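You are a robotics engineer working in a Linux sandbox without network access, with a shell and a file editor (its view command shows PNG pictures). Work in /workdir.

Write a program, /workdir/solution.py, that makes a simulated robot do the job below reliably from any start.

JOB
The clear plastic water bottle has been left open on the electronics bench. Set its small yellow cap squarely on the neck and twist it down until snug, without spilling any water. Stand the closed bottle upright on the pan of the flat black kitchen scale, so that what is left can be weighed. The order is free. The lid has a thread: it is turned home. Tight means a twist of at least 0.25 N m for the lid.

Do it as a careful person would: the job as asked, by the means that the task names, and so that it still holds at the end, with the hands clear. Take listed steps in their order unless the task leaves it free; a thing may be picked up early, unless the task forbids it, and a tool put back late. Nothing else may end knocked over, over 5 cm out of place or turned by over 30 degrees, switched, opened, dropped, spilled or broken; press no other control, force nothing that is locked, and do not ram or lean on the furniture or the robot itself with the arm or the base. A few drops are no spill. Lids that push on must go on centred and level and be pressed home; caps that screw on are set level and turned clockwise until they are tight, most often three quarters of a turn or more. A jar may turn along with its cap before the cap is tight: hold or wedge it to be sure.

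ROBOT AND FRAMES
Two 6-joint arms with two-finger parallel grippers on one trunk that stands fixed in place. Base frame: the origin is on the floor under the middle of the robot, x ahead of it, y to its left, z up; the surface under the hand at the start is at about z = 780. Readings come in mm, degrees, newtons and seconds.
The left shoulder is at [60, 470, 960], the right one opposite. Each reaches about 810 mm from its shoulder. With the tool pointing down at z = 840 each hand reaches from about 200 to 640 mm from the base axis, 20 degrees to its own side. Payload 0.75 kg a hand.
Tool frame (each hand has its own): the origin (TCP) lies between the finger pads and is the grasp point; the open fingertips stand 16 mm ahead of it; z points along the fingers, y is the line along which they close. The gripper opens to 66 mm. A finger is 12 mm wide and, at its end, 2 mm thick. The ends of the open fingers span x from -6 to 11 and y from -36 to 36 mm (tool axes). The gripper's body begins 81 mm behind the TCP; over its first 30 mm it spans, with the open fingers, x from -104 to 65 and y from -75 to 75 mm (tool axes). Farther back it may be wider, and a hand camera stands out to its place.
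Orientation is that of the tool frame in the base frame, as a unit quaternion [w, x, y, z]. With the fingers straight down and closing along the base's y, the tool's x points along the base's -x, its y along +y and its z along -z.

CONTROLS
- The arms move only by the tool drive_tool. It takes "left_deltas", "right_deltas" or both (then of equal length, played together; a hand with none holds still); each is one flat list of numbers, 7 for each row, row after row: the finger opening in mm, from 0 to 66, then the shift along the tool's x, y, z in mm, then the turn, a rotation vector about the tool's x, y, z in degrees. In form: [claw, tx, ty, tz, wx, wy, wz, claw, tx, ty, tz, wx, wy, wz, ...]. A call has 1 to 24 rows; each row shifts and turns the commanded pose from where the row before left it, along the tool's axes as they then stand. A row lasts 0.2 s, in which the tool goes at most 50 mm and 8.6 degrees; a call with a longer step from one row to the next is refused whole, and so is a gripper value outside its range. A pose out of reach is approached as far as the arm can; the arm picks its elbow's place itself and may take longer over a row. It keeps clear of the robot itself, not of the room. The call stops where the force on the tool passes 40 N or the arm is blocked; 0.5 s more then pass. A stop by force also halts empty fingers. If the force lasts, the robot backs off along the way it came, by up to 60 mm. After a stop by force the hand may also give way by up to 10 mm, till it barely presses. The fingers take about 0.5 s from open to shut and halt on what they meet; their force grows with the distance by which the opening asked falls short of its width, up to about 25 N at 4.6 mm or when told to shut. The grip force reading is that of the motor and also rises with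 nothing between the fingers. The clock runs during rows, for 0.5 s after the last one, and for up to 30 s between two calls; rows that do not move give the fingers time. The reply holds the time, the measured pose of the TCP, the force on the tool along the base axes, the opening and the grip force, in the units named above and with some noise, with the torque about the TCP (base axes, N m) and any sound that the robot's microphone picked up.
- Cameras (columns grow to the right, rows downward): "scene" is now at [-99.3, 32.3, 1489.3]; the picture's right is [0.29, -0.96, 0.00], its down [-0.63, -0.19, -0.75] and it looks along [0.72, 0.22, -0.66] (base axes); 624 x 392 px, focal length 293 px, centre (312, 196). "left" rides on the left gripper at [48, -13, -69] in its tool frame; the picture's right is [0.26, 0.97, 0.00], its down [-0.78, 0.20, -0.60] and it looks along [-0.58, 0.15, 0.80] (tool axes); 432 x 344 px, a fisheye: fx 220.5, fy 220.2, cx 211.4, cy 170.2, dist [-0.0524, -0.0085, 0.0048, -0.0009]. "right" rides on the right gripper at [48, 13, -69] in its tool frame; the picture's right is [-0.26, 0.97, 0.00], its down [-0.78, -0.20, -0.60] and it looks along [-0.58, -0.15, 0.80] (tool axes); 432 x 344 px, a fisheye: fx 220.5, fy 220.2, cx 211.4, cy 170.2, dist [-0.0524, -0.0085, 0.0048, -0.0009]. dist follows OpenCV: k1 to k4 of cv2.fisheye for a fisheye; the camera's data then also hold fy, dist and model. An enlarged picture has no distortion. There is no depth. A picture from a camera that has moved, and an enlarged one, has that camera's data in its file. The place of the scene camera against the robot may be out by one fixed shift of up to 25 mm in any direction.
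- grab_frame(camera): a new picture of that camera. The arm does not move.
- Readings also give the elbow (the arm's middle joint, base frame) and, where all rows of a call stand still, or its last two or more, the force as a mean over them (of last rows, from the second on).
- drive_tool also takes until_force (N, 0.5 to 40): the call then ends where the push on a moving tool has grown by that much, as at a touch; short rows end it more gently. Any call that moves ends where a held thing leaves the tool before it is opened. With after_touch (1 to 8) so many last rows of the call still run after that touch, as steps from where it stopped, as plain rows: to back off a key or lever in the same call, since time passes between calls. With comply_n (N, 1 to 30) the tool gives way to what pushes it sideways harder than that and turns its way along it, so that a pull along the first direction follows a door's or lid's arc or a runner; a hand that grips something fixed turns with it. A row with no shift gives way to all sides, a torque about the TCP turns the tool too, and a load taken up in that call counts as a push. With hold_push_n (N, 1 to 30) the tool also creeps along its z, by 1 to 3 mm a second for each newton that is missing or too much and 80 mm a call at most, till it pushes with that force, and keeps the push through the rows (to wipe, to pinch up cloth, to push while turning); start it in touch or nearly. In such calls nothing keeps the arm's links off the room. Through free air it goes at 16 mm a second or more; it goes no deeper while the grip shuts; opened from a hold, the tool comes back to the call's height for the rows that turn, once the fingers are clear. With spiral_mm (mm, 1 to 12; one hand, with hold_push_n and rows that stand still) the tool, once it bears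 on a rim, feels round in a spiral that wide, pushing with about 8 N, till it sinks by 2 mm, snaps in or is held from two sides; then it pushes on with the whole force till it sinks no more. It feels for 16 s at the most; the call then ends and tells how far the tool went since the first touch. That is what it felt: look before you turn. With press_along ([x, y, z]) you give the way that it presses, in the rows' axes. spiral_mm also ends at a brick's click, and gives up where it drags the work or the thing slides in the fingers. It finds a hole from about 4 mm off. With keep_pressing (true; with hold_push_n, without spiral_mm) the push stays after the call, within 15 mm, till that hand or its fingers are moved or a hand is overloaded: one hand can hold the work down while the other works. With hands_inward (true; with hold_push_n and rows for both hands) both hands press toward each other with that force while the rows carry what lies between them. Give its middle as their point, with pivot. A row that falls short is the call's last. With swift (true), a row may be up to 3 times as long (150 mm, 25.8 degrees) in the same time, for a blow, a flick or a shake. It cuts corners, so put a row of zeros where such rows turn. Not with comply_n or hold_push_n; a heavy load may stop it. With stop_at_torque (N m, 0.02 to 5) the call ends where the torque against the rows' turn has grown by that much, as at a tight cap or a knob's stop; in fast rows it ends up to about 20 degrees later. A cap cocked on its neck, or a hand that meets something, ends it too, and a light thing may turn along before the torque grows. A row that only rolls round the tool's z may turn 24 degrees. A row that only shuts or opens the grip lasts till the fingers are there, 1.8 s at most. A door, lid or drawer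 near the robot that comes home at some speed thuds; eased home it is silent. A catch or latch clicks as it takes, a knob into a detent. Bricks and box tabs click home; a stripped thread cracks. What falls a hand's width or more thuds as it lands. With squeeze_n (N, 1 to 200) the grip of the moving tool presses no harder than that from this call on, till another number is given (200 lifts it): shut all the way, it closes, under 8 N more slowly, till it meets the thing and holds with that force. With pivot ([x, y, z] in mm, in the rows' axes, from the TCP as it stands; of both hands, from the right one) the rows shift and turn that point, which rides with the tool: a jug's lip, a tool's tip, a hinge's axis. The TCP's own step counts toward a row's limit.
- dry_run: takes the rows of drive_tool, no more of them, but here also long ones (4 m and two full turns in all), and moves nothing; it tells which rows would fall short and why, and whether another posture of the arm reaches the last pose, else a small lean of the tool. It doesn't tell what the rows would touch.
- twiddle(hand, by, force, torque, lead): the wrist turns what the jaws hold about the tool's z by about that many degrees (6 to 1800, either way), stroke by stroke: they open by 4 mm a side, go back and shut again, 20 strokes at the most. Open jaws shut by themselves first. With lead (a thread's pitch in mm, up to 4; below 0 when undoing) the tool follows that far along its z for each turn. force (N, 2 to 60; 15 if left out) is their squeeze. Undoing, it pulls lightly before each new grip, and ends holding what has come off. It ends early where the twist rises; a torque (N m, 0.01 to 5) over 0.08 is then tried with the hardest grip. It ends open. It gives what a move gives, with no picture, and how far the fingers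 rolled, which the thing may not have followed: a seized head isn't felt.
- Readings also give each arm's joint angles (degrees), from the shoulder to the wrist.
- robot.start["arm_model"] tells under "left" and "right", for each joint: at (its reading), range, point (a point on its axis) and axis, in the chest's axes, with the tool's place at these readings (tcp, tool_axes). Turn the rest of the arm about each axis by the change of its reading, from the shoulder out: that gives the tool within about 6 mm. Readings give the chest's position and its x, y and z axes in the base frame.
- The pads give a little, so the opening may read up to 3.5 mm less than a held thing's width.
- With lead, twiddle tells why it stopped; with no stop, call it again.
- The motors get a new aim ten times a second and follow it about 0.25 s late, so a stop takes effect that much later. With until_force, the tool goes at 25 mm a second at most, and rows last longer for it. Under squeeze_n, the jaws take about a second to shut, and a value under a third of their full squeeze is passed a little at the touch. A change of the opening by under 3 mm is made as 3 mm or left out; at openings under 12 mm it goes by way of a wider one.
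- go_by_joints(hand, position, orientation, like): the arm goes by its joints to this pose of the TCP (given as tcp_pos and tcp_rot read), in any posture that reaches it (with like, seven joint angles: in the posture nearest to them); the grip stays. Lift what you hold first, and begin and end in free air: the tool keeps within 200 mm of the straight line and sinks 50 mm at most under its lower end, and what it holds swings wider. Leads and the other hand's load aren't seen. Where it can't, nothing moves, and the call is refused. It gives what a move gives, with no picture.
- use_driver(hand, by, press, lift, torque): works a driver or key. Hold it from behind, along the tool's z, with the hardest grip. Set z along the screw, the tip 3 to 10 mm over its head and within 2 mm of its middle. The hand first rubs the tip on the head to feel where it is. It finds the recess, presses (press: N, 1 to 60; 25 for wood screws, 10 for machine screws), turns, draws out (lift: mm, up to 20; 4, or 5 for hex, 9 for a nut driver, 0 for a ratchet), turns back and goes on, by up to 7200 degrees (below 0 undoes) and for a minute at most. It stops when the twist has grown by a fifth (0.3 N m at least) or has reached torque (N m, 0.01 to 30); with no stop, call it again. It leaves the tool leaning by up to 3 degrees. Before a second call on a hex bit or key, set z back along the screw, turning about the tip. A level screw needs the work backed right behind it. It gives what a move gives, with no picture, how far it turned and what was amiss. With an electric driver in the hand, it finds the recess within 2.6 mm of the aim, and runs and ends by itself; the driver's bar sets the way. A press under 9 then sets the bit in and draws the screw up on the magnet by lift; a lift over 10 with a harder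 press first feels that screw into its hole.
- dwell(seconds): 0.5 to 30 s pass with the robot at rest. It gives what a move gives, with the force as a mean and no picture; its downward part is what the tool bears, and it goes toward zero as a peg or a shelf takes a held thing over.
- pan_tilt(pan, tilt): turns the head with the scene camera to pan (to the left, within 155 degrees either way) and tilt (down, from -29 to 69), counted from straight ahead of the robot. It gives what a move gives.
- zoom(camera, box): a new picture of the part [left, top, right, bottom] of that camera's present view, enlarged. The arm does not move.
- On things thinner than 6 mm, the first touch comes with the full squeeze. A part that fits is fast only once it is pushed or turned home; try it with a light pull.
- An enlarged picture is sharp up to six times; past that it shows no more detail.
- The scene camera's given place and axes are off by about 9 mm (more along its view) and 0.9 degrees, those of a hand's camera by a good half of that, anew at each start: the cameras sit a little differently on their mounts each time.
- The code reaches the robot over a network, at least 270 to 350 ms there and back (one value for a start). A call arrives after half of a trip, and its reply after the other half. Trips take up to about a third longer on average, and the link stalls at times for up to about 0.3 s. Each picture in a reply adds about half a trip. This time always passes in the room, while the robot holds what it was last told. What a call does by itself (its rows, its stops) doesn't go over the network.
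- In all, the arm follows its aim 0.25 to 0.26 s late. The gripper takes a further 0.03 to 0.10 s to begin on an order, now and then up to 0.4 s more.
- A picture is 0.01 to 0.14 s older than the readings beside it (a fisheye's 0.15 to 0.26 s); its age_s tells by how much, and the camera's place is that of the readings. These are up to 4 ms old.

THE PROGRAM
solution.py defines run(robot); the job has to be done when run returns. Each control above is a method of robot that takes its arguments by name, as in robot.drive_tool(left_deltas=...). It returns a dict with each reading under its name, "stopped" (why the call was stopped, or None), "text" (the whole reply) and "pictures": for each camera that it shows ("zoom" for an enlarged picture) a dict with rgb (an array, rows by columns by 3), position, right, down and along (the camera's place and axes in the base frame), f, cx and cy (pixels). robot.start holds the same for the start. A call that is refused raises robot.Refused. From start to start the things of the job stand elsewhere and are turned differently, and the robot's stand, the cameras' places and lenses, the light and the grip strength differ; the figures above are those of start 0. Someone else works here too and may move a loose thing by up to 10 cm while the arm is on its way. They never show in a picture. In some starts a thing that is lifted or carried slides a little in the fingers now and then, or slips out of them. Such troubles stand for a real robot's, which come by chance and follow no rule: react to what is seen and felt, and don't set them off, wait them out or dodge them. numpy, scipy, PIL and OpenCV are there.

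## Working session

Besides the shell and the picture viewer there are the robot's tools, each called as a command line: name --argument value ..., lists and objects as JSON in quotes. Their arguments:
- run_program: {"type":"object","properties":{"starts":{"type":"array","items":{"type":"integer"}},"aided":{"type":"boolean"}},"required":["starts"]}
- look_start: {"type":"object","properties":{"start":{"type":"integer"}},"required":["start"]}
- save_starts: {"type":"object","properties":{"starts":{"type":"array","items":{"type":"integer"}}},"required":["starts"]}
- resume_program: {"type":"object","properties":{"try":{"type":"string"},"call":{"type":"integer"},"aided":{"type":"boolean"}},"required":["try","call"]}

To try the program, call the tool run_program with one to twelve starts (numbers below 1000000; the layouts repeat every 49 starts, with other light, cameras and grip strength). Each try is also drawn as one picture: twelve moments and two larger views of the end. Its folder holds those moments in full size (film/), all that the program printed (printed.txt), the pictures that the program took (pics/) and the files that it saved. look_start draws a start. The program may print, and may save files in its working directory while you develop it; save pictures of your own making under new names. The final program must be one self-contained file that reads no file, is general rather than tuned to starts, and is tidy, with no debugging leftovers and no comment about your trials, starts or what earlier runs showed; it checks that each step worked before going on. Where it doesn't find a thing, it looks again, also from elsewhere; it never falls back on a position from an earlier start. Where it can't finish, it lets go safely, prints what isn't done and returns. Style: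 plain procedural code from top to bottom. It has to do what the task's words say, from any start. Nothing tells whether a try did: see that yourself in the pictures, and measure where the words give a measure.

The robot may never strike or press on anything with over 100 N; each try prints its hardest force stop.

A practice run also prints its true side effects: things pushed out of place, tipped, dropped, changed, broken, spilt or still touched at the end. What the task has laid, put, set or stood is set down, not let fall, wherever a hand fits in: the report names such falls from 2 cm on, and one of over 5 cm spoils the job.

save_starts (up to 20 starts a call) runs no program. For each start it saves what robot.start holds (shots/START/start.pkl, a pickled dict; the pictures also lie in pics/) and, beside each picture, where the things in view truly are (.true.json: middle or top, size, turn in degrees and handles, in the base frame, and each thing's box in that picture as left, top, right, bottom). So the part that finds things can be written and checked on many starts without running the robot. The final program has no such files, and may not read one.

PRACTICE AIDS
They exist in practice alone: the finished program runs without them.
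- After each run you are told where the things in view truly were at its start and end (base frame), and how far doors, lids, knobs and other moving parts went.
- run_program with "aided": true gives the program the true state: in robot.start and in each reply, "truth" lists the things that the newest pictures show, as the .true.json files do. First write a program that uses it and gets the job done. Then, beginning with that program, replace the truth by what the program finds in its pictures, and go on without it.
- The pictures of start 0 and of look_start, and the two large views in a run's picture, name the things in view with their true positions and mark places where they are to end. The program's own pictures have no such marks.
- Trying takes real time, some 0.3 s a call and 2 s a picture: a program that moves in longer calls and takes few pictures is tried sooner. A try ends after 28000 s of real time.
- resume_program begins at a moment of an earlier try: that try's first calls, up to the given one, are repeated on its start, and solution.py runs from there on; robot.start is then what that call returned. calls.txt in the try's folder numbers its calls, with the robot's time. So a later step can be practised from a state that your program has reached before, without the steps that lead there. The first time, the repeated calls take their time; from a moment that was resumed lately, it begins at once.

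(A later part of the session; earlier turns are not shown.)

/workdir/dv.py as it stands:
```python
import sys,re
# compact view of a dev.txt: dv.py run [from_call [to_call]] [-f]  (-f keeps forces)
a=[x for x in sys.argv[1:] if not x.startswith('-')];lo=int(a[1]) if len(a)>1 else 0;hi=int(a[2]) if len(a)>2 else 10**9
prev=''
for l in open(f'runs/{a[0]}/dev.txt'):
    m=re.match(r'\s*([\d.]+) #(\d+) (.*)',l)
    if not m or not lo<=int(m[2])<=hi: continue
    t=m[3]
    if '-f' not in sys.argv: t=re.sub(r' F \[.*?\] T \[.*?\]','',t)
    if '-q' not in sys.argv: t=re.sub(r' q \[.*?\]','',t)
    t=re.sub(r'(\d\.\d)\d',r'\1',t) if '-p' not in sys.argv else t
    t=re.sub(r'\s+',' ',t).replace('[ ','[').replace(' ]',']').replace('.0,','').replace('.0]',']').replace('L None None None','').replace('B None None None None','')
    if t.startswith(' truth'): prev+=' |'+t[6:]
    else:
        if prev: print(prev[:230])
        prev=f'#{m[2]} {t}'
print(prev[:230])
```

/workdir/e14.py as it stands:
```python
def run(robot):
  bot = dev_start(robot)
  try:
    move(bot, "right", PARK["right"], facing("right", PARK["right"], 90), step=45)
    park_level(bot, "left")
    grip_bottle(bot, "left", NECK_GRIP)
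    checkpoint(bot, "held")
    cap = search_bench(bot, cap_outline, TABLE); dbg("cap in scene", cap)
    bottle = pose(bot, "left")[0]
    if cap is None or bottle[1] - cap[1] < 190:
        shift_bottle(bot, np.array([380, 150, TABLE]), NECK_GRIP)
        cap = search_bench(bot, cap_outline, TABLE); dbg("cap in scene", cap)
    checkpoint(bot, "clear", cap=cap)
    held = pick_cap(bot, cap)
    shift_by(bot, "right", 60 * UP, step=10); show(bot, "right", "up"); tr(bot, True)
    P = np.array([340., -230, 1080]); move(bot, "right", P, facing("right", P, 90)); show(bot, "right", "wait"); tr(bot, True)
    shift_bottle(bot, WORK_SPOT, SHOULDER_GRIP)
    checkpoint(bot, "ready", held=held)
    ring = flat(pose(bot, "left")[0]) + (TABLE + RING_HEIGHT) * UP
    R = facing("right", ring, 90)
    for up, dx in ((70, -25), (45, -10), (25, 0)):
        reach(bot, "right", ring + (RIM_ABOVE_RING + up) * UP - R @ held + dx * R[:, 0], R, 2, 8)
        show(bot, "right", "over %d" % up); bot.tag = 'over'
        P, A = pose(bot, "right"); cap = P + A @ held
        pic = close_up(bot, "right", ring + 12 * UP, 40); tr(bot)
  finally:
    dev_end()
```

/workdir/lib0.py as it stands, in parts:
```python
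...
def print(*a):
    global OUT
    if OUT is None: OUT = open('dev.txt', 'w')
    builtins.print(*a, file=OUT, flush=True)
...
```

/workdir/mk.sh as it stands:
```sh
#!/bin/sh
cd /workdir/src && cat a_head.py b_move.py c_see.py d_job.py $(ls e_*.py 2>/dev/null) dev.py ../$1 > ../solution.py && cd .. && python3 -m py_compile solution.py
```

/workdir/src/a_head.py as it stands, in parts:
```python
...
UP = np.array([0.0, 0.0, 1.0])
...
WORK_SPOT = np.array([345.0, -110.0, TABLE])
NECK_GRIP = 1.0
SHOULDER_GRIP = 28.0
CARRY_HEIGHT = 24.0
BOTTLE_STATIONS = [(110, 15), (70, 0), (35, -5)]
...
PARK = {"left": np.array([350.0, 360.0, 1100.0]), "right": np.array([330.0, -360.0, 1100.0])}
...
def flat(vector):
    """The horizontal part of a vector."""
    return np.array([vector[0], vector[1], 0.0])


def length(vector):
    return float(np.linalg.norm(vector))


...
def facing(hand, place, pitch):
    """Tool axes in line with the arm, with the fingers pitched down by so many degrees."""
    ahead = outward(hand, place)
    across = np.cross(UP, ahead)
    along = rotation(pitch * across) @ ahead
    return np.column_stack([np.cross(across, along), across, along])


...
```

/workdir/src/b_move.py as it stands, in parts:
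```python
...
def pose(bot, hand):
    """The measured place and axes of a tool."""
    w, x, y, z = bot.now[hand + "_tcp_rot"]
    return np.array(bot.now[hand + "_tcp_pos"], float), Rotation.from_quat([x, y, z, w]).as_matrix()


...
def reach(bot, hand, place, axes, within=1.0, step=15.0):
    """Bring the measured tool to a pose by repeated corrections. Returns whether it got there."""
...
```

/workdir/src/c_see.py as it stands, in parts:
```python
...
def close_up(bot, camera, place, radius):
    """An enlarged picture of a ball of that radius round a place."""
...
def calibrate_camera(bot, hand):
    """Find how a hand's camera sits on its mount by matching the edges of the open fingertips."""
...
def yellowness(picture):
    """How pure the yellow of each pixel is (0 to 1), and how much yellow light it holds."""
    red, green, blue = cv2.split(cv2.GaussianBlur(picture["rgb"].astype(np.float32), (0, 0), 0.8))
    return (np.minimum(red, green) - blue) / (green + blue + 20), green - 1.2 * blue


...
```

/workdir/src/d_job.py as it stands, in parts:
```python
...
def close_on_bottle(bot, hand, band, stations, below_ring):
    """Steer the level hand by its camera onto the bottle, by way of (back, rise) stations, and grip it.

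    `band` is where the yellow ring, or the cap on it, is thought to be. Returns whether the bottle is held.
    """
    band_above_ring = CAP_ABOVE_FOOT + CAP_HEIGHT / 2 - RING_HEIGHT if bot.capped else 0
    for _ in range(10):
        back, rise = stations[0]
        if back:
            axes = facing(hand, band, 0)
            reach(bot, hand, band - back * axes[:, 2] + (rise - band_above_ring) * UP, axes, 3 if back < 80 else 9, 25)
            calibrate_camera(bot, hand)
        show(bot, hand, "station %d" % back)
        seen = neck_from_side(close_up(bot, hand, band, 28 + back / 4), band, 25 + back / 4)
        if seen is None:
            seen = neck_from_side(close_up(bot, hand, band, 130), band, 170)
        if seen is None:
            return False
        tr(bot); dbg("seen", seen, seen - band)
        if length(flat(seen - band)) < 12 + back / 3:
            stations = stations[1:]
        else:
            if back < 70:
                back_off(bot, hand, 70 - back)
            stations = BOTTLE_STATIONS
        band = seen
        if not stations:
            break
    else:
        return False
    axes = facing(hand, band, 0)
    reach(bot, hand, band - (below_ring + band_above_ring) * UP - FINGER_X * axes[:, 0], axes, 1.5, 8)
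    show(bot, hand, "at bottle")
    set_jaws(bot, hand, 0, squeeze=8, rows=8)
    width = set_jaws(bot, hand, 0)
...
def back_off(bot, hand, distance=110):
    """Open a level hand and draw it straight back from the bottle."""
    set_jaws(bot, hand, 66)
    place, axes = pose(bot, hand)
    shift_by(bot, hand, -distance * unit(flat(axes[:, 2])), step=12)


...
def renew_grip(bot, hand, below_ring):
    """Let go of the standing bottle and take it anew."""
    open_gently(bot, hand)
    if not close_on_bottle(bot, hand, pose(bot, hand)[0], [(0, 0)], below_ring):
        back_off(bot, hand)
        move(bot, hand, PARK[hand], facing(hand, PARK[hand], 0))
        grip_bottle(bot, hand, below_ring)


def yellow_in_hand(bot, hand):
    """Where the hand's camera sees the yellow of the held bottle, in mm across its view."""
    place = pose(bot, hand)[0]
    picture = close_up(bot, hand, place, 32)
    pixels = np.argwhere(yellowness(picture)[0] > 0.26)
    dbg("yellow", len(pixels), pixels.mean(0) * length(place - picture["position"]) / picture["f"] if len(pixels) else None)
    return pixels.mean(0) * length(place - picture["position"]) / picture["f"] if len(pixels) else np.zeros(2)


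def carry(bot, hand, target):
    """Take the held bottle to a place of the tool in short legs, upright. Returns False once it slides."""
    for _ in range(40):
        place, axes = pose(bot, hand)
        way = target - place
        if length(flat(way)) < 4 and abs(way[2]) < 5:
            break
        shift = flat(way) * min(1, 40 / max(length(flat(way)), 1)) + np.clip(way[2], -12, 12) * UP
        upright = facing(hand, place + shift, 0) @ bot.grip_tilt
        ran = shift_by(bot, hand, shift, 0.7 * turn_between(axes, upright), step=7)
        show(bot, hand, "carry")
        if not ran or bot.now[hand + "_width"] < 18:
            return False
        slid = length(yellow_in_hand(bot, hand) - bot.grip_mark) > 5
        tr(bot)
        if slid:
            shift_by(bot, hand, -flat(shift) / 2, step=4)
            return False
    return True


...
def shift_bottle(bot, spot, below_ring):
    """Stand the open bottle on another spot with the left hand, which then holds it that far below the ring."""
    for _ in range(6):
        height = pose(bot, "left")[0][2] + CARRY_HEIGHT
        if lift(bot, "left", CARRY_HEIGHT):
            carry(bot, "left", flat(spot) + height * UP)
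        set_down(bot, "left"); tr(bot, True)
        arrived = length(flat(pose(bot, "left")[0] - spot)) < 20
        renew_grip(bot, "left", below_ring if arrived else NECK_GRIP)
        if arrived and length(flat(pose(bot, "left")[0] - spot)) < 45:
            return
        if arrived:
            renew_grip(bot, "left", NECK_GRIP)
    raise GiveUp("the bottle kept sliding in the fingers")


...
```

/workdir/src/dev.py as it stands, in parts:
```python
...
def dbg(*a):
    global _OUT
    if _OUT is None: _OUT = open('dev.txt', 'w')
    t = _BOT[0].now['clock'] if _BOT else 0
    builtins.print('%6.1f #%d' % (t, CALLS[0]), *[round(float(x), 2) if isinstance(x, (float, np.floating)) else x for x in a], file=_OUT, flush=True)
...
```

run_program --starts '[0,1,2,3]' --aided true

```text
start 0: the program ran to its end; ended at 507 s after 371 calls; force stops 0; side effects: bottle is still touched; bottle/cap is still touched; picture: runs/020_start0/film.png
truly, at the start (base frame, mm): water bottle middle [462.0, 43.0, 886.0], turned 107.0 degrees; kitchen scale pan top [675.0, -140.0, 798.0], turned -90.0 degrees; lid middle [450.0, -100.0, 786.0], turned -90.0 degrees
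truly, at the end (base frame, mm): water bottle middle [346.0, -124.0, 887.0], turned 92.0 degrees; lid middle [366.0, -119.0, 1025.0], turned -85.0 degrees; kitchen scale tare button middle [571.0, -195.0, 799.0], slid to -0.0 (shut 0.0, open 2.0); kitchen scale middle [657.0, -140.0, 789.0], turned -90.0 degrees; radio transmitter middle [649.0, 140.0, 800.0], turned -90.0 degrees
truly, parts that move: kitchen scale tare button slides from 0 (shut) to 2 (open) mm: -0 at the start, -0 to -0 on the way, -0 at the end; throttle stick turns from 0 (shut) to 48 (open) degrees: -0 at the start, -0 to -0 on the way, -0 at the end; arming switch turns from 0 (shut) to 40 (open) degrees: -0 at the start, -0 to -0 on the way, -0 at the end; pitch stick turns from 0 (shut) to 24 (open) degrees: -0 at the start, -0 to -0 on the way, -0 at the end; radio power key slides from 0 (shut) to 2 (open) mm: -0 at the start, -0 to -0 on the way, -0 at the end

start 1: the program ran to its end; ended at 256 s after 196 calls; force stops 0; side effects: bottle is still touched; bottle/cap is still touched; picture: runs/020_start1/film.png
truly, at the start (base frame, mm): water bottle middle [373.0, -65.0, 886.0], turned 104.0 degrees; kitchen scale pan top [675.0, -140.0, 798.0], turned -90.0 degrees; lid middle [450.0, -100.0, 786.0], turned -90.0 degrees; kitchen scale tare button middle [571.0, -195.0, 799.0], slid to -0.0 (shut 0.0, open 2.0)
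truly, at the end (base frame, mm): water bottle middle [353.0, -101.0, 887.0], turned 102.0 degrees; lid middle [350.0, -110.0, 1027.0], turned -83.0 degrees; kitchen scale tare button middle [571.0, -195.0, 799.0], slid to -0.0 (shut 0.0, open 2.0); kitchen scale middle [657.0, -140.0, 789.0], turned -90.0 degrees; radio transmitter middle [649.0, 140.0, 800.0], turned -90.0 degrees
truly, parts that move: kitchen scale tare button slides from 0 (shut) to 2 (open) mm: -0 at the start, -0 to -0 on the way, -0 at the end; throttle stick turns from 0 (shut) to 48 (open) degrees: -0 at the start, -0 to -0 on the way, -0 at the end; pitch stick turns from 0 (shut) to 24 (open) degrees: -0 at the start, -0 to -0 on the way, -0 at the end; radio power key slides from 0 (shut) to 2 (open) mm: -0 at the start, -0 to -0 on the way, -0 at the end; arming switch turns from 0 (shut) to 40 (open) degrees: -0 at the start, -0 to -0 on the way, -0 at the end

start 2: the program crashed; ended at 412 s after 317 calls; force stops 0; side effects: bottle is still touched; bottle/cap is still touched; picture: runs/020_start2/film.png
truly, at the start (base frame, mm): water bottle middle [451.0, -53.0, 886.0], turned 20.0 degrees; kitchen scale pan top [675.0, -190.0, 798.0], turned -90.0 degrees; lid middle [450.0, -150.0, 786.0], turned -90.0 degrees
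truly, at the end (base frame, mm): water bottle middle [363.0, -89.0, 887.0], turned 9.0 degrees; kitchen scale pan top [675.0, -190.0, 798.0], turned -90.0 degrees; lid middle [343.0, -236.0, 1067.0], turned -92.0 degrees; kitchen scale middle [657.0, -190.0, 789.0], turned -90.0 degrees; radio transmitter middle [649.0, 90.0, 800.0], turned -90.0 degrees
truly, parts that move: kitchen scale tare button slides from 0 (shut) to 2 (open) mm: -0 at the start, -0 to -0 on the way, -0 at the end; throttle stick turns from 0 (shut) to 48 (open) degrees: -0 at the start, -0 to -0 on the way, -0 at the end; pitch stick turns from 0 (shut) to 24 (open) degrees: -0 at the start, -0 to -0 on the way, -0 at the end; radio power key slides from 0 (shut) to 2 (open) mm: -0 at the start, -0 to -0 on the way, -0 at the end; arming switch turns from 0 (shut) to 40 (open) degrees: -0 at the start, -0 to -0 on the way, -0 at the end
Traceback (most recent call last):
  File "solution.py", line 712, in run
    shift_bottle(bot, WORK_SPOT, SHOULDER_GRIP)
    ~~~~~~~~~~~~^^^^^^^^^^^^^^^^^^^^^^^^^^^^^^^
  File "solution.py", line 600, in shift_bottle
    raise GiveUp("the bottle kept sliding in the fingers")
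<run_path>.GiveUp: the bottle kept sliding in the fingers

start 3: the program ran to its end; ended at 381 s after 268 calls; force stops 0; side effects: bottle is still touched; bottle/cap is still touched; picture: runs/020_start3/film.png
truly, at the start (base frame, mm): water bottle middle [414.0, 30.0, 886.0], turned 16.0 degrees; kitchen scale pan top [675.0, -190.0, 798.0], turned -90.0 degrees; lid middle [450.0, -150.0, 786.0], turned -90.0 degrees
truly, at the end (base frame, mm): water bottle middle [355.0, -110.0, 887.0], turned 9.0 degrees; lid middle [357.0, -118.0, 1025.0], turned -80.0 degrees; kitchen scale tare button middle [571.0, -245.0, 799.0], slid to -0.0 (shut 0.0, open 2.0); kitchen scale middle [657.0, -190.0, 789.0], turned -90.0 degrees; radio transmitter middle [649.0, 90.0, 800.0], turned -90.0 degrees
truly, parts that move: kitchen scale tare button slides from 0 (shut) to 2 (open) mm: -0 at the start, -0 to -0 on the way, -0 at the end; throttle stick turns from 0 (shut) to 48 (open) degrees: -0 at the start, -0 to -0 on the way, -0 at the end; radio power key slides from 0 (shut) to 2 (open) mm: -0 at the start, -0 to -0 on the way, -0 at the end; pitch stick turns from 0 (shut) to 24 (open) degrees: -0 at the start, -0 to -0 on the way, -0 at the end; arming switch turns from 0 (shut) to 40 (open) degrees: -0 at the start, -0 to -0 on the way, -0 at the end
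```

```bash
cd /workdir && cat > cv.py <<'EOF'
import sys,re
# carry view: one short line per leg
lo,hi=int(sys.argv[2]),int(sys.argv[3]); out=''
for l in open(f'runs/{sys.argv[1]}/dev.txt'):
    m=re.match(r'\s*([\d.]+) #(\d+) (.*)',l)
    if not m or not lo<=int(m[2])<=hi: continue
    t=m[3]; nums=lambda s:' '.join('%.0f'%float(x) for x in re.findall(r'-?\d+\.?\d*',s))
    k=re.match(r'(carry|gripped) \w+ p \[(.*?)\] err \[(.*?)\] rerr \[(.*?)\].* w ([\d.]+)',t)
    if k: print(out); out=f"#{m[2]} {k[1][:4]} p {nums(k[2])} ez {nums(k[3]).split()[2]} r {nums(k[4])} w {k[5]}"
    elif t.startswith('yellow'): out+=' Y '+' '.join(t.replace('[','').replace(']','').split()[1:])
    elif 'truth' in t and ' B [' in t:
        k=re.search(r'B \[(.*?)\] \S+ (\S+) \[(.*?)\]',t); out+=f' | B {nums(k[1])} t{k[2]}'
    elif '>>' in t: out+=t[:80]
print(out)
EOF
python3 cv.py 020_start0 0 130 | cut -c1-140 | head -42
```

```text
 | B 462 43 886 t0 | B 462 43 886 t0 | B 462 43 886 t0 | B 462 43 886 t0 | B 462 43 886 t0
#19 grip p 481 54 979 ez -9 r 1 1 0 w 23.0 | B 463 44 887 t1 Y 2942 47.16 36.14
#24 carr p 481 54 979 ez -21 r 2 1 0 w 23.0 Y 3032 46.98 36.02 | B 463 43 887 t0
#26 carr p 481 54 979 ez -33 r 2 2 -0 w 23.0 Y 3138 47. 35.95 | B 463 43 887 t0
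#28 carr p 481 54 980 ez -44 r 4 3 -0 w 23.0 Y 3183 46.72 35.87 | B 463 44 888 t0
#30 carr p 482 55 994 ez -43 r 4 3 -0 w 23.0 Y 3326 45.75 36.64 | B 466 43 901 t1
#32 carr p 482 54 1003 ez -44 r 4 3 0 w 23.0 Y 3306 45.82 36.59 | B 466 42 910 t2
#34 carr p 454 79 1012 ez -35 r 3 3 -0 w 23.0 Y 2959 47.02 34.99 | B 439 67 920 t2
#36 carr p 426 108 1008 ez -30 r 3 3 -0 w 23.0 Y 2943 47.15 35.03 | B 410 95 915 t3
#38 carr p 396 135 1007 ez -26 r 3 3 -0 w 23.0 Y 2923 47.11 34.98 | B 380 122 915 t2
#40 carr p 380 150 1006 ez -24 r 2 2 0 w 23.0 Y 2907 47.01 34.81 | B 364 137 914 t2 | B 363 136 888 t4 | B 367 129 886 t0 | B 367 129 886 t0
#72 grip p 385 140 981 ez -5 r 1 0 -0 w 22.8 | B 367 130 887 t0 | B 368 129 887 t0 | B 368 129 887 t0 | B 368 129 887 t0
#100 grip p 451 -97 798 ez 5 r 0 0 0 w 30.8 | B 368 129 887 t0 | B 368 129 887 t0 | B 368 129 887 t0 Y 2771 44.9 35.38
#108 carr p 386 140 981 ez -17 r 2 2 -0 w 22.8 Y 2947 44.65 35.26 | B 368 130 887 t0
#110 carr p 385 140 983 ez -27 r 3 3 0 w 22.8 Y 2977 44.52 35.23 | B 368 131 889 t0
#112 carr p 385 138 994 ez -28 r 3 3 -0 w 22.8 Y 2989 44.6 35.19 | B 369 127 900 t1
#114 carr p 386 139 1005 ez -28 r 3 3 -0 w 22.8 Y 2967 44.66 35.25 | B 371 128 911 t2
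#116 carr p 380 103 1021 ez -12 r 1 1 0 w 22.8 Y 2955 44.55 34.96 | B 367 89 927 t4
#118 carr p 374 64 1009 ez -12 r 2 1 0 w 22.8 Y 2957 44.48 34.71 | B 359 53 914 t2
#120 carr p 368 25 1004 ez -14 r 2 1 0 w 22.8 Y 2936 44.48 34.65 | B 351 15 909 t2
#122 carr p 362 -15 1003 ez -16 r 2 1 0 w 22.8 Y 2869 44.62 34.73 | B 345 -24 908 t2
#124 carr p 356 -55 1004 ez -17 r 2 1 0 w 22.8 Y 4732 32.85 21.66 | B 339 -63 908 t2
```

```bash
cd /workdir && python3 dv.py 020_start0 41 72 | sed 's/ L \[.*//; s/left p//' | cut -c1-150 | grep -v "band [0-9]\{2,3\} " | head -40; python3 cv.py 020_start2 0 400 | cut -c1-110 | awk 'NR%1==0' | grep -n "" | sed -n '1,60p' | cut -d: -f2- | awk '{print}' | grep -B1 grip | head -40
```

```text
#41 yellow 2907 [47.0 34.8] | B [364 137 914] 107.0 2 [806 1022]
#42 lower  [379.6 150.1 1008.6] err [1.2 -0.7 -17.2] rerr [2.1 1.8 0.2] w 23.0
#43 lower  [378.8 150.4 1011.] err [0.4 -0.4 -10.8] rerr [1.4 1.1 0.1] w 23.0
#44 lower  [378.7 150.5 1009.3] err [0.3 -0.3 -8.5] rerr [1.2 0.9 -0.] w 23.0
#45 lower  [378.6 150.8 1005.9] err [0.2 -0.0 -7.9] rerr [1.2 0.9 0.1] w 23.0
#46 lower  [378.4 151.1 1002.] err [0.0 0.2 -7.8] rerr [1.2 0.9 0.1] w 23.0
#47 lower  [378.2 151.2 997.8] err [-0.1 0.3 -8] rerr [1.2 0.8 0.1] w 23.0
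#48 lower  [378.4 151.1 994.4] err [0.0 0.2 -7.4] rerr [1.3 0.8 0.2] w 23.0
#49 lower  [378.2 151.3 990.1] err [-0.1 0.4 -7.7] rerr [1.2 0.8 0.1] w 23.0
#50 lower  [378.1 151.6 987.3] err [-0.2 0.7 -6.5] rerr [1.2 0.7 0.1] w 23.0
#51 lower  [378. 151.4 982.6] err [-0.3 0.5 -7.2] rerr [1.4 0.7 0.1] w 23.0
#52 lower  [378.2 151.6 980.2] err [-0.1 0.7 -5.6] rerr [1.1 0.6 0.1] w 23.0
#53 lower  [378.1 151.7 980.2] err [-0.2 0.8 -1.6] rerr [0.6 -0.1 0.1] w 23.0
#54 lower  [378.3 151.6 980.2] err [-0.0 0.7 2.3] rerr [0.3 -0.5 0.1] w 23.0 | B [363 136 888] 107.0 4 [779 997]
#58 station 0  [377.1 150. 973.7] err [-1.2 -0.8 -4.1] rerr [0.6 0.3 -0.4] w 66.0
#59 band 2479 [387.6 138.6 985.]
#59 seen [387.6 138.6 985.] [10.5 -11.3 11.3]
#62 station 110  [311.1 216.1 1003.4] err [2.8 -1.2 -7.8] rerr [0.6 0.9 0.] w 66.0
#63 band 1231 [388.5 143.3 977.6]
#63 seen [388.5 143.3 977.6] [0.8 4.7 -7.3]
#65 station 70  [338.8 193.1 978.1] err [-2.9 1.4 -4.3] rerr [0.6 0.4 -0.2] w 66.0
#66 band 1770 [387.0 142.6 978.9] | B [367 129 886] 107.0 0 [780 993]
#66 seen [387.0 142.6 978.9] [-1.4 -0.6 1.3]
#67 station 35  [364.3 167.2 975.1] err [-0.9 1.2 -3.1] rerr [0.6 0.4 0.1] w 66.0
#68 band 2548 [384.9 141.9 979.9]
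#68 seen [384.9 141.9 979.9] [-2.0 -0.7 1.]
#70 at bottle  [385.2 141.8 980.7] err [-1.0 2.2 -4.9] rerr [0.6 0.5 0.2] w 66.0
#72 gripped  [384.6 139.8 980.8] err [-1.6 0.2 -4.8] rerr [0.8 0.4 -0.4] w 22.8
 | B 451 -53 886 t0 | B 451 -53 886 t0 | B 451 -53 886 t0 | B 451 -53 886 t0 | B 451 -53 886 t0
#21 grip p 456 -53 985 ez -11 r 1 1 -0 w 22.6 | B 451 -53 887 t0 Y 3835 44.66 39.77
--
#48 carr p 380 150 1009 ez -22 r 2 2 -0 w 21.6 Y 4707 40.57 41.86 | B 374 146 904 t3 | B 376 146 888 t4 | B 38
#71 grip p 385 141 985 ez -17 r 2 2 -0 w 22.9 | B 380 138 887 t0 | B 380 139 887 t0 | B 380 139 887 t0 | B 380
#105 grip p 443 -142 798 ez 8 r 2 -0 0 w 30.7 | B 380 139 888 t1 | B 380 139 888 t1 | B 380 139 888 t1 Y 3379 
--
#127 carr p 354 -54 1009 ez -18 r 2 1 0 w 21.6 Y 6420 35.24 31.12 | B 347 -55 905 t2 | B 351 -38 887 t2 | B 35
#153 grip p 356 -38 985 ez -24 r 2 1 0 w 23.1 | B 352 -42 887 t1 Y 4037 39.73 33.39
--
#158 carr p 356 -37 1001 ez -32 r 4 2 0 w 22.9 Y 6636 25.44 36.72 | B 352 -42 887 t1 | B 353 -45 887 t3 | B 35
#190 grip p 360 -48 986 ez -10 r 1 0 0 w 22.6 | B 355 -49 887 t0 Y 3811 42.34 35.42
--
#201 carr p 361 -49 1011 ez -44 r 4 2 0 w 22.6 Y 4655 38.89 31.73 | B 356 -53 912 t2 | B 357 -57 888 t5 | B 35
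#238 grip p 365 -64 984 ez -10 r 1 1 0 w 22.9 | B 359 -65 887 t0 Y 3440 45.31 38.4
--
#247 carr p 365 -64 1008 ez 0 r 0 0 0 w 0.0 | B 357 -75 886 t0 | B 357 -75 886 t0
#258 grip p 363 -77 982 ez 4 r -0 -0 0 w 22.6 | B 356 -75 887 t0 Y 3589 48.29 37.99
--
#267 carr p 362 -76 1008 ez 0 r 0 0 0 w 0.0 | B 357 -78 886 t0 | B 357 -78 886 t0
#280 grip p 363 -76 982 ez 6 r -0 -0 0 w 22.9 | B 357 -78 887 t0 Y 3265 47.5 38.42
--
#289 carr p 363 -77 1004 ez -20 r 2 1 -0 w 24.2 Y 6866 22.74 40.81 | B 359 -81 887 t0 | B 362 -84 887 t2 | B 3
#316 grip p 369 -90 981 ez 3 r -0 -0 0 w 22.9 | B 363 -89 887 t0
```

```bash
cd /workdir && python3 cv.py 020_start2 20 50 | cut -c1-95;python3 cv.py 020_start2 105 128 | cut -c1-95; python3 cv.py 020_start2 152 160 | cut -c1-95; python3 cv.py 020_start2 237 290 | cut -c1-195; python3 - <<'EOF'
import pickle
for r in range(4):
    L=pickle.load(open(f'runs/020_start{r}/log.pkl','rb'))
    print(r,[(l['now']['left_width'],l['now']['left_gripper_force']) for l in L if 18<l['now']['left_width']<40][::12][:6])
EOF
```

```text
#21 grip p 456 -53 985 ez -11 r 1 1 -0 w 22.6 | B 451 -53 887 t0 Y 3835 44.66 39.77
#26 carr p 457 -53 985 ez -23 r 2 1 0 w 22.6 Y 3910 44.86 40.05 | B 451 -53 887 t0
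#28 carr p 457 -53 985 ez -35 r 3 2 0 w 22.6 Y 4021 44.57 40.06 | B 451 -53 887 t0
#30 carr p 455 -54 985 ez -47 r 4 3 0 w 22.6 Y 4016 44.35 39.89 | B 448 -55 887 t0
#32 carr p 455 -54 991 ez -53 r 4 3 -0 w 22.6 Y 4096 44.1 39.8 | B 449 -56 893 t1
#34 carr p 456 -54 1004 ez -52 r 4 3 -0 w 22.6 Y 4248 43.51 39.37 | B 452 -57 905 t2
#36 carr p 456 -54 1009 ez -52 r 4 3 -0 w 22.6 Y 4179 43.63 39.29 | B 452 -57 911 t2
#38 carr p 444 -18 1019 ez -43 r 4 3 -0 w 21.6 Y 4933 40.24 41.83 | B 439 -22 914 t3
#40 carr p 429 19 1015 ez -37 r 3 3 -0 w 21.6 Y 4897 40.4 41.85 | B 424 15 910 t3
#42 carr p 415 57 1014 ez -32 r 3 3 -0 w 21.6 Y 4845 40.44 41.9 | B 410 54 909 t3
#44 carr p 400 94 1014 ez -27 r 3 2 -0 w 21.6 Y 4831 40.5 41.8 | B 395 90 909 t3
#46 carr p 387 133 1014 ez -23 r 3 2 -0 w 21.6 Y 4749 40.68 42.05 | B 382 130 908 t3
#48 carr p 380 150 1009 ez -22 r 2 2 -0 w 21.6 Y 4707 40.57 41.86 | B 374 146 904 t3

#105 grip p 443 -142 798 ez 8 r 2 -0 0 w 30.7 | B 380 139 888 t1 | B 380 139 888 t1 | B 380 139
#113 carr p 385 142 988 ez -26 r 3 2 -0 w 22.9 Y 3388 44.08 39.44 | B 379 140 889 t1
#115 carr p 386 141 998 ez -28 r 3 2 0 w 22.9 Y 3407 43.85 39.3 | B 381 138 900 t1
#117 carr p 386 141 1009 ez -28 r 3 3 0 w 22.6 Y 3433 43.83 39.15 | B 381 138 911 t1
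#119 carr p 379 105 1024 ez -14 r 2 1 0 w 22.6 Y 3375 44.22 39.02 | B 376 99 926 t2
#121 carr p 373 67 1012 ez -14 r 2 1 0 w 21.6 Y 4699 41.07 41.86 | B 367 64 908 t2
#123 carr p 366 26 1009 ez -15 r 2 1 0 w 21.6 Y 4636 41.18 41.93 | B 359 24 905 t2
#125 carr p 362 -14 1009 ez -17 r 2 1 0 w 21.6 Y 4679 41.09 41.85 | B 355 -14 905 t1
#127 carr p 354 -54 1009 ez -18 r 2 1 0 w 21.6 Y 6420 35.24 31.12 | B 347 -55 905 t2

#153 grip p 356 -38 985 ez -24 r 2 1 0 w 23.1 | B 352 -42 887 t1 Y 4037 39.73 33.39
#156 carr p 356 -37 985 ez -36 r 4 2 0 w 23.1 Y 3960 40.89 36.16 | B 352 -41 887 t1
#158 carr p 356 -37 1001 ez -32 r 4 2 0 w 22.9 Y 6636 25.44 36.72 | B 352 -42 887 t1

#238 grip p 365 -64 984 ez -10 r 1 1 0 w 22.9 | B 359 -65 887 t0 Y 3440 45.31 38.4
#241 carr p 365 -65 984 ez -22 r 2 1 0 w 22.9 Y 3503 45.62 38.65 | B 360 -65 887 t0
#243 carr p 365 -65 984 ez -34 r 3 2 0 w 22.9 Y 3723 45.29 38.82 | B 360 -65 887 t0
#245 carr p 364 -65 985 ez -45 r 4 2 -0 w 22.9 Y 3700 45.18 38.68 | B 358 -66 888 t0   >> drive_tool ['stopped in row 3 (left hand): the held thing left the tool; t
#247 carr p 365 -64 1008 ez 0 r 0 0 0 w 0.0 | B 357 -75 886 t0 | B 357 -75 886 t0
#258 grip p 363 -77 982 ez 4 r -0 -0 0 w 22.6 | B 356 -75 887 t0 Y 3589 48.29 37.99
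#261 carr p 363 -77 982 ez -8 r 0 0 0 w 22.6 Y 3672 48.28 38.07 | B 356 -75 887 t0
#263 carr p 363 -77 982 ez -20 r 2 1 0 w 22.6 Y 3800 47.84 38.06 | B 356 -75 887 t0
#265 carr p 362 -78 983 ez -32 r 3 1 0 w 22.6 Y 3824 47.84 38.06 | B 355 -76 887 t0   >> drive_tool ['stopped in row 3 (left hand): the held thing left the tool; t
#267 carr p 362 -76 1008 ez 0 r 0 0 0 w 0.0 | B 357 -78 886 t0 | B 357 -78 886 t0
#280 grip p 363 -76 982 ez 6 r -0 -0 0 w 22.9 | B 357 -78 887 t0 Y 3265 47.5 38.42
#283 carr p 362 -76 982 ez -6 r 0 -0 0 w 22.9 Y 3439 47.42 38.25 | B 357 -77 887 t0
#285 carr p 362 -76 982 ez -17 r 2 1 0 w 22.9 Y 3575 47.24 38.16 | B 357 -77 887 t0
#287 carr p 362 -76 983 ez -29 r 3 1 -0 w 22.9 Y 3531 47.14 37.92 | B 357 -77 887 t1
#289 carr p 363 -77 1004 ez -20 r 2 1 -0 w 24.2 Y 6866 22.74 40.81 | B 359 -81 887 t0
0 [(23.0, 24.2), (22.8, 24.3), (22.8, 24.7), (21.8, 24.6), (22.3, 25.0), (36.7, 24.2)]
1 [(22.3, 31.9), (22.3, 32.6), (23.0, 32.4), (22.7, 32.0)]
2 [(22.6, 27.7), (21.6, 24.7), (22.9, 27.2), (22.9, 28.0), (22.6, 27.3)]
3 [(23.0, 22.6), (23.0, 22.7), (22.9, 22.2), (22.4, 22.2)]
```

```bash
cd /workdir && python3 dv.py 020_start2 236 290 -f -p| grep -E "carry|>>|gripped" | sed 's/ L \[.*//; s/left p//; s/rerr \[[^]]*\]//' | cut -c1-330; python3 dv.py 020_start2 20 38 -f | grep -E "carry|>>|gripped" | sed 's/ L \[.*//; s/left p//; s/rerr \[[^]]*\]//' | cut -c1-130
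```

```text
#238 gripped  [364.7 -64. 983.7] err [0.37 2.37 -9.72]  F [-3.4, 8 3.9] T [0.08, -0.03, -0.07] w 22.9 | B [359 -65 887] 11.0 0 [780 993]
#241 carry  [365.2 -65.1 983.8] err [0.87 1.27 -21.62]  F [0.6, 1.9, -5.4] T [-0.38, -0.29, 0.02] w 22.9
#243 carry  [365.3 -64.9 983.8] err [1.47 0.37 -33.62]  F [3.9, -4.8, -10.7] T [-0.37, -0.35, -0.01] w 22.9
#245 carry  [364.1 -65.2 984.7] err [0.87 -0.83 -44.72]  F [6.9, -11.6, -13.2] T [0.37, 0.15, -0.04] w 22.9
#247  >> drive_tool ['stopped in row 3 (left hand): the held thing left the tool; the commanded pose is now the measured one']
#247 carry  [364.6 -63.5 1008.] err [0. 0. 0.]  F [0.4, -0.1, 0] T [-0.03, -0.15, -0.05] w 0.0 | B [357 -75 886] 8.0 0 [780 993]
#258 gripped  [362.8 -76.7 982.4] err [1.33 0.84 4.04]  F [-0.3, 3.3, 4.4] T [0.49, 0.26, -0.08] w 22.6 | B [356 -75 887] 9.0 0 [780 993]
#261 carry  [362.7 -76.6 982.3] err [1.23 0.94 -8.06]  F [0.9, 0.3, -4.7] T [-0.41, -0.27, -0.09] w 22.6
#263 carry  [362.9 -76.8 982.3] err [1.33 0.84 -20.06]  F [2.3, -0.9, -11.2] T [-0.32, -0.31, -0.01] w 22.6
#265 carry  [361.5 -77.5 982.7] err [0.03 0.04 -31.66]  F [0.8, -4.1, -14.6] T [-0.41, -0.19, 0.06] w 22.6
#267  >> drive_tool ['stopped in row 3 (left hand): the held thing left the tool; the commanded pose is now the measured one']
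#267 carry  [362.4 -76.5 1008.5] err [0. 0. 0.]  F [-0.7, -0.9, 2] T [0.37, 0.26, 0.02] w 0.0 | B [357 -78 886] 9.0 0 [780 993]
#280 gripped  [362.9 -76.4 982.1] err [-0.24 -0.74 6.37]  F [0 -1.2, 4.8] T [0.41, 0.24, 0.06] w 22.9 | B [357 -78 887] 9.0 0 [780 993]
#283 carry  [362.5 -76.3 982.1] err [-0.64 -0.64 -5.63]  F [2.7, -7 -5.2] T [-0.41, -0.21, 0.07] w 22.9
#285 carry  [362.3 -75.9 982.3] err [-1.24 -0.14 -17.43]  F [4.3, -6.7, -10.8] T [-0.44, -0.22, 0.08] w 22.9
#287 carry  [362.4 -75.8 982.7] err [-1.74 0.46 -29.03]  F [-2.5, 1.1, -13.1] T [-0.37, -0.14, 0.07] w 22.9
#289 carry  [362.9 -77. 1003.6] err [-1.74 -0.14 -20.13]  F [-1.6, 1.3, -8.8] T [-0.08, -0.01, 0.06] w 24.2
#21 gripped  [456. -52.9 985.2] err [-0.4 1.5 -10.7]  F [-2.4, 4.5, 2.5] T [0 -0.1, -0] w 22.6 | B [451 -53 887] 20.0 0 [780 993]
#26 carry  [457.2 -52.7 985.] err [0.8 1.7 -22.9]  F [0.3, 0.5, -4.5] T [-0.2, -0.4, -0] w 22.6
#28 carry  [457.1 -52.8 985.] err [1.9 1.8 -34.9]  F [3.9, -0.7, -9.3] T [-0.2, -0.4, -0.1] w 22.6
#30 carry  [454.8 -53.9 985.2] err [0.7 0.8 -46.7]  F [2.4, -3.1, -11.2] T [0.1, 0.1, 0] w 22.6
#32 carry  [454.8 -53.9 990.9] err [-0.5 -0.2 -53]  F [0.5, -2.4, -12.3] T [0.2, 0.3, 0] w 22.6
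#34 carry  [456.1 -53.7 1003.8] err [-0.4 -1. -52.1]  F [0.3, -1.6, -15] T [-0.3, -0.1, 0] w 22.6
#36 carry  [456.1 -53.5 1009.2] err [-0.3 -1.6 -52.1]  F [-1.6, 0.7, -15.6] T [-0.3, -0.2, 0] w 22.6
#38 carry  [444.4 -17.8 1018.8] err [2.0 -3.3 -42.5]  F [11.4, -16.3, -11] T [0.3, 0.3, 0] w 21.6
```

```bash
cd /workdir && python3 cv.py 020_start1 0 400 | cut -c1-75 | awk 'NR%2==0' | head -20; python3 cv.py 020_start3 0 400 | cut -c1-75 | awk 'NR%2==0' | head -30
```

```text
#26 grip p 371 -76 983 ez -7 r 1 0 0 w 22.3 | B 373 -65 886 t0 Y 3829 41.19
#41 carr p 371 -76 982 ez -31 r 3 1 0 w 22.3 Y 3886 41.14 35.47 | B 373 -65
#45 carr p 370 -76 992 ez -46 r 4 3 0 w 22.3 Y 3868 41. 35.17 | B 372 -67 8
#49 carr p 371 -76 1007 ez -48 r 5 2 -0 w 22.3 Y 3769 41.01 34.53 | B 374 -
#53 carr p 376 2 1012 ez -33 r 3 2 -0 w 22.3 Y 3740 41.29 34.7 | B 379 10 9
#57 carr p 379 83 1010 ez -26 r 3 2 -0 w 22.3 Y 3728 41.54 35.12 | B 380 92
#61 carr p 379 150 1009 ez -20 r 2 2 -0 w 22.3 Y 3616 41.79 35.35 | B 380 1
#127 grip p 453 -101 798 ez 1 r 0 -0 0 w 30.2 | B 386 155 887 t0 | B 386 15
#137 carr p 387 145 981 ez -25 r 3 2 -0 w 22.7 Y 3574 44.59 34.37 | B 386 1
#141 carr p 388 145 1001 ez -28 r 3 3 0 w 22.7 Y 3647 44.01 34.16 | B 389 1
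#145 carr p 373 67 1002 ez -15 r 2 1 0 w 22.7 Y 3676 44.19 34.11 | B 376 75
#149 carr p 361 -12 1002 ez -16 r 2 1 0 w 22.7 Y 3678 44.28 33.97 | B 364 -
#153 carr p 350 -91 999 ez -20 r 2 1 0 w 22.7 Y 3775 44.08 34.27 | B 353 -8
#182 grip p 350 -112 960 ez -18 r 2 0 -0 w 33.5 | B 352 -101 887 t0 | B 352
#24 grip p 415 32 991 ez -5 r 1 0 0 w 23.0 | B 414 30 887 t0 Y 3074 40.21 3
#31 carr p 415 32 991 ez -29 r 3 2 0 w 23.0 Y 3171 39.71 35.89 | B 414 30 8
#35 carr p 414 31 1004 ez -40 r 4 3 -0 w 22.8 Y 2998 40.73 36.1 | B 413 27 
#39 carr p 405 66 1023 ez -32 r 3 2 -0 w 22.8 Y 2975 41. 36.35 | B 407 61 9
#43 carr p 381 143 1018 ez -24 r 2 2 -0 w 22.8 Y 2969 40.97 36.46 | B 382 1
#77 grip p 388 141 990 ez -6 r 1 0 -0 w 23.0 | B 387 139 887 t0 | B 387 139
#120 carr p 388 141 990 ez -18 r 2 1 0 w 22.9 Y 2853 40.94 36.88 | B 387 13
#124 carr p 388 141 1004 ez -28 r 3 3 0 w 22.9 Y 2885 40.67 36.65 | B 388 1
#128 carr p 382 103 1031 ez -13 r 1 1 0 w 22.9 Y 2922 40.52 36.04 | B 385 9
#132 carr p 369 25 1013 ez -14 r 2 1 0 w 22.9 Y 2893 40.52 35.92 | B 369 21
#136 carr p 355 -55 1012 ez -17 r 2 1 0 w 22.9 Y 2832 40.56 36.06 | B 355 -
#172 grip p 353 -86 994 ez -7 r 1 -0 0 w 22.4 | B 352 -85 887 t0 Y 3577 36.
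#177 carr p 354 -86 994 ez -31 r 3 1 0 w 22.4 Y 3428 38.72 31.85 | B 352 -8
#209 grip p 352 -98 992 ez -10 r 1 -0 0 w 22.4 | B 350 -96 887 t0 Y 3393 39
#214 carr p 352 -99 992 ez -33 r 3 1 0 w 22.4 Y 3281 41.39 33.93 | B 350 -9
#218 carr p 352 -99 998 ez -51 r 5 2 -0 w 22.4 Y 3723 38.67 29.42 | B 350 -
#258 grip p 357 -112 969 ez -8 r 1 0 -0 w 34.1 | B 355 -110 886 t0 | B 355 
```

```bash
cd /workdir && python3 - <<'EOF'
s=open('src/d_job.py').read()
def rep(a,b):
    global s
    assert a in s, a
    s=s.replace(a,b)
rep('''        if back:
            axes = facing(hand, band, 0)
            reach(bot, hand, band - back * axes[:, 2] + (rise - band_above_ring) * UP, axes, 3 if back < 80 else 9, 25)
            calibrate_camera(bot, hand)
''','''        axes = facing(hand, band, 0)
        reach(bot, hand, band - back * axes[:, 2] + (rise - band_above_ring) * UP, axes, 3 if back < 80 else 9, 25)
        calibrate_camera(bot, hand)
''')
rep('''        if length(flat(seen - band)) < 12 + back / 3:
            stations = stations[1:]
        else:
            if back < 70:
                back_off(bot, hand, 70 - back)
            stations = BOTTLE_STATIONS
        band = seen
''','''        stations = stations[1:] if length(flat(seen - band)) < 6 + back / 3 else BOTTLE_STATIONS
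        band = bot.band = seen
''')
rep('pose(bot, hand)[0], [(0, 0)], below_ring)','flat(pose(bot, hand)[0]) + bot.band[2] * UP, BOTTLE_STATIONS[1:], below_ring)')
a=s.index('def yellow_in_hand'); b=s.index('def carry')
s=s[:a]+'''def yellow_in_hand(bot, hand):
    """Which pixels show yellow in a close picture of what the fingers hold."""
    return (yellowness(close_up(bot, hand, pose(bot, hand)[0], 32))[0] > 0.26).astype(np.uint8)


def has_slid(bot, hand):
    """Whether the bottle's ring has left the place in the picture that it had when the lift began."""
    near_yellow = cv2.dilate(yellow_in_hand(bot, hand), np.ones((25, 25), np.uint8))
    dbg("yellow", np.sum(bot.grip_mark), np.sum(near_yellow & bot.grip_mark) / max(np.sum(bot.grip_mark), 1))
    return np.sum(near_yellow & bot.grip_mark) < 0.6 * np.sum(bot.grip_mark)


'''+s[b:]
rep('length(yellow_in_hand(bot, hand) - bot.grip_mark) > 5','has_slid(bot, hand)')
rep('min(1, 40 / max','min(1, 28 / max')
rep('''    for _ in range(6):
        height''','''    for _ in range(15):
        height''')
open('src/d_job.py','w').write(s)
h=open('src/a_head.py').read()
h=h.replace("NECK_GRIP = 1.0","NECK_GRIP = 3.0").replace("CARRY_HEIGHT = 24.0","CARRY_HEIGHT = 21.0")
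open('src/a_head.py','w').write(h)
e=open('e14.py').read()
e=e.replace('P = np.array([340., -230, 1080])','P = PARK["right"]')
open('e14.py','w').write(e)
EOF
./mk.sh e14.py; python3 - <<'EOF'
import pickle,cv2,numpy as np
ims=[]
for r in (0,1,3):
    L=pickle.load(open(f'/workdir/runs/020_start{r}/log.pkl','rb'))
    ims.append(np.hstack([l['pic']['rgb'] for l in L if l['tag']=='over']))
cv2.imwrite('/workdir/view/m.png',np.vstack(ims)[...,::-1])
EOF
```

```text
(no output)
```

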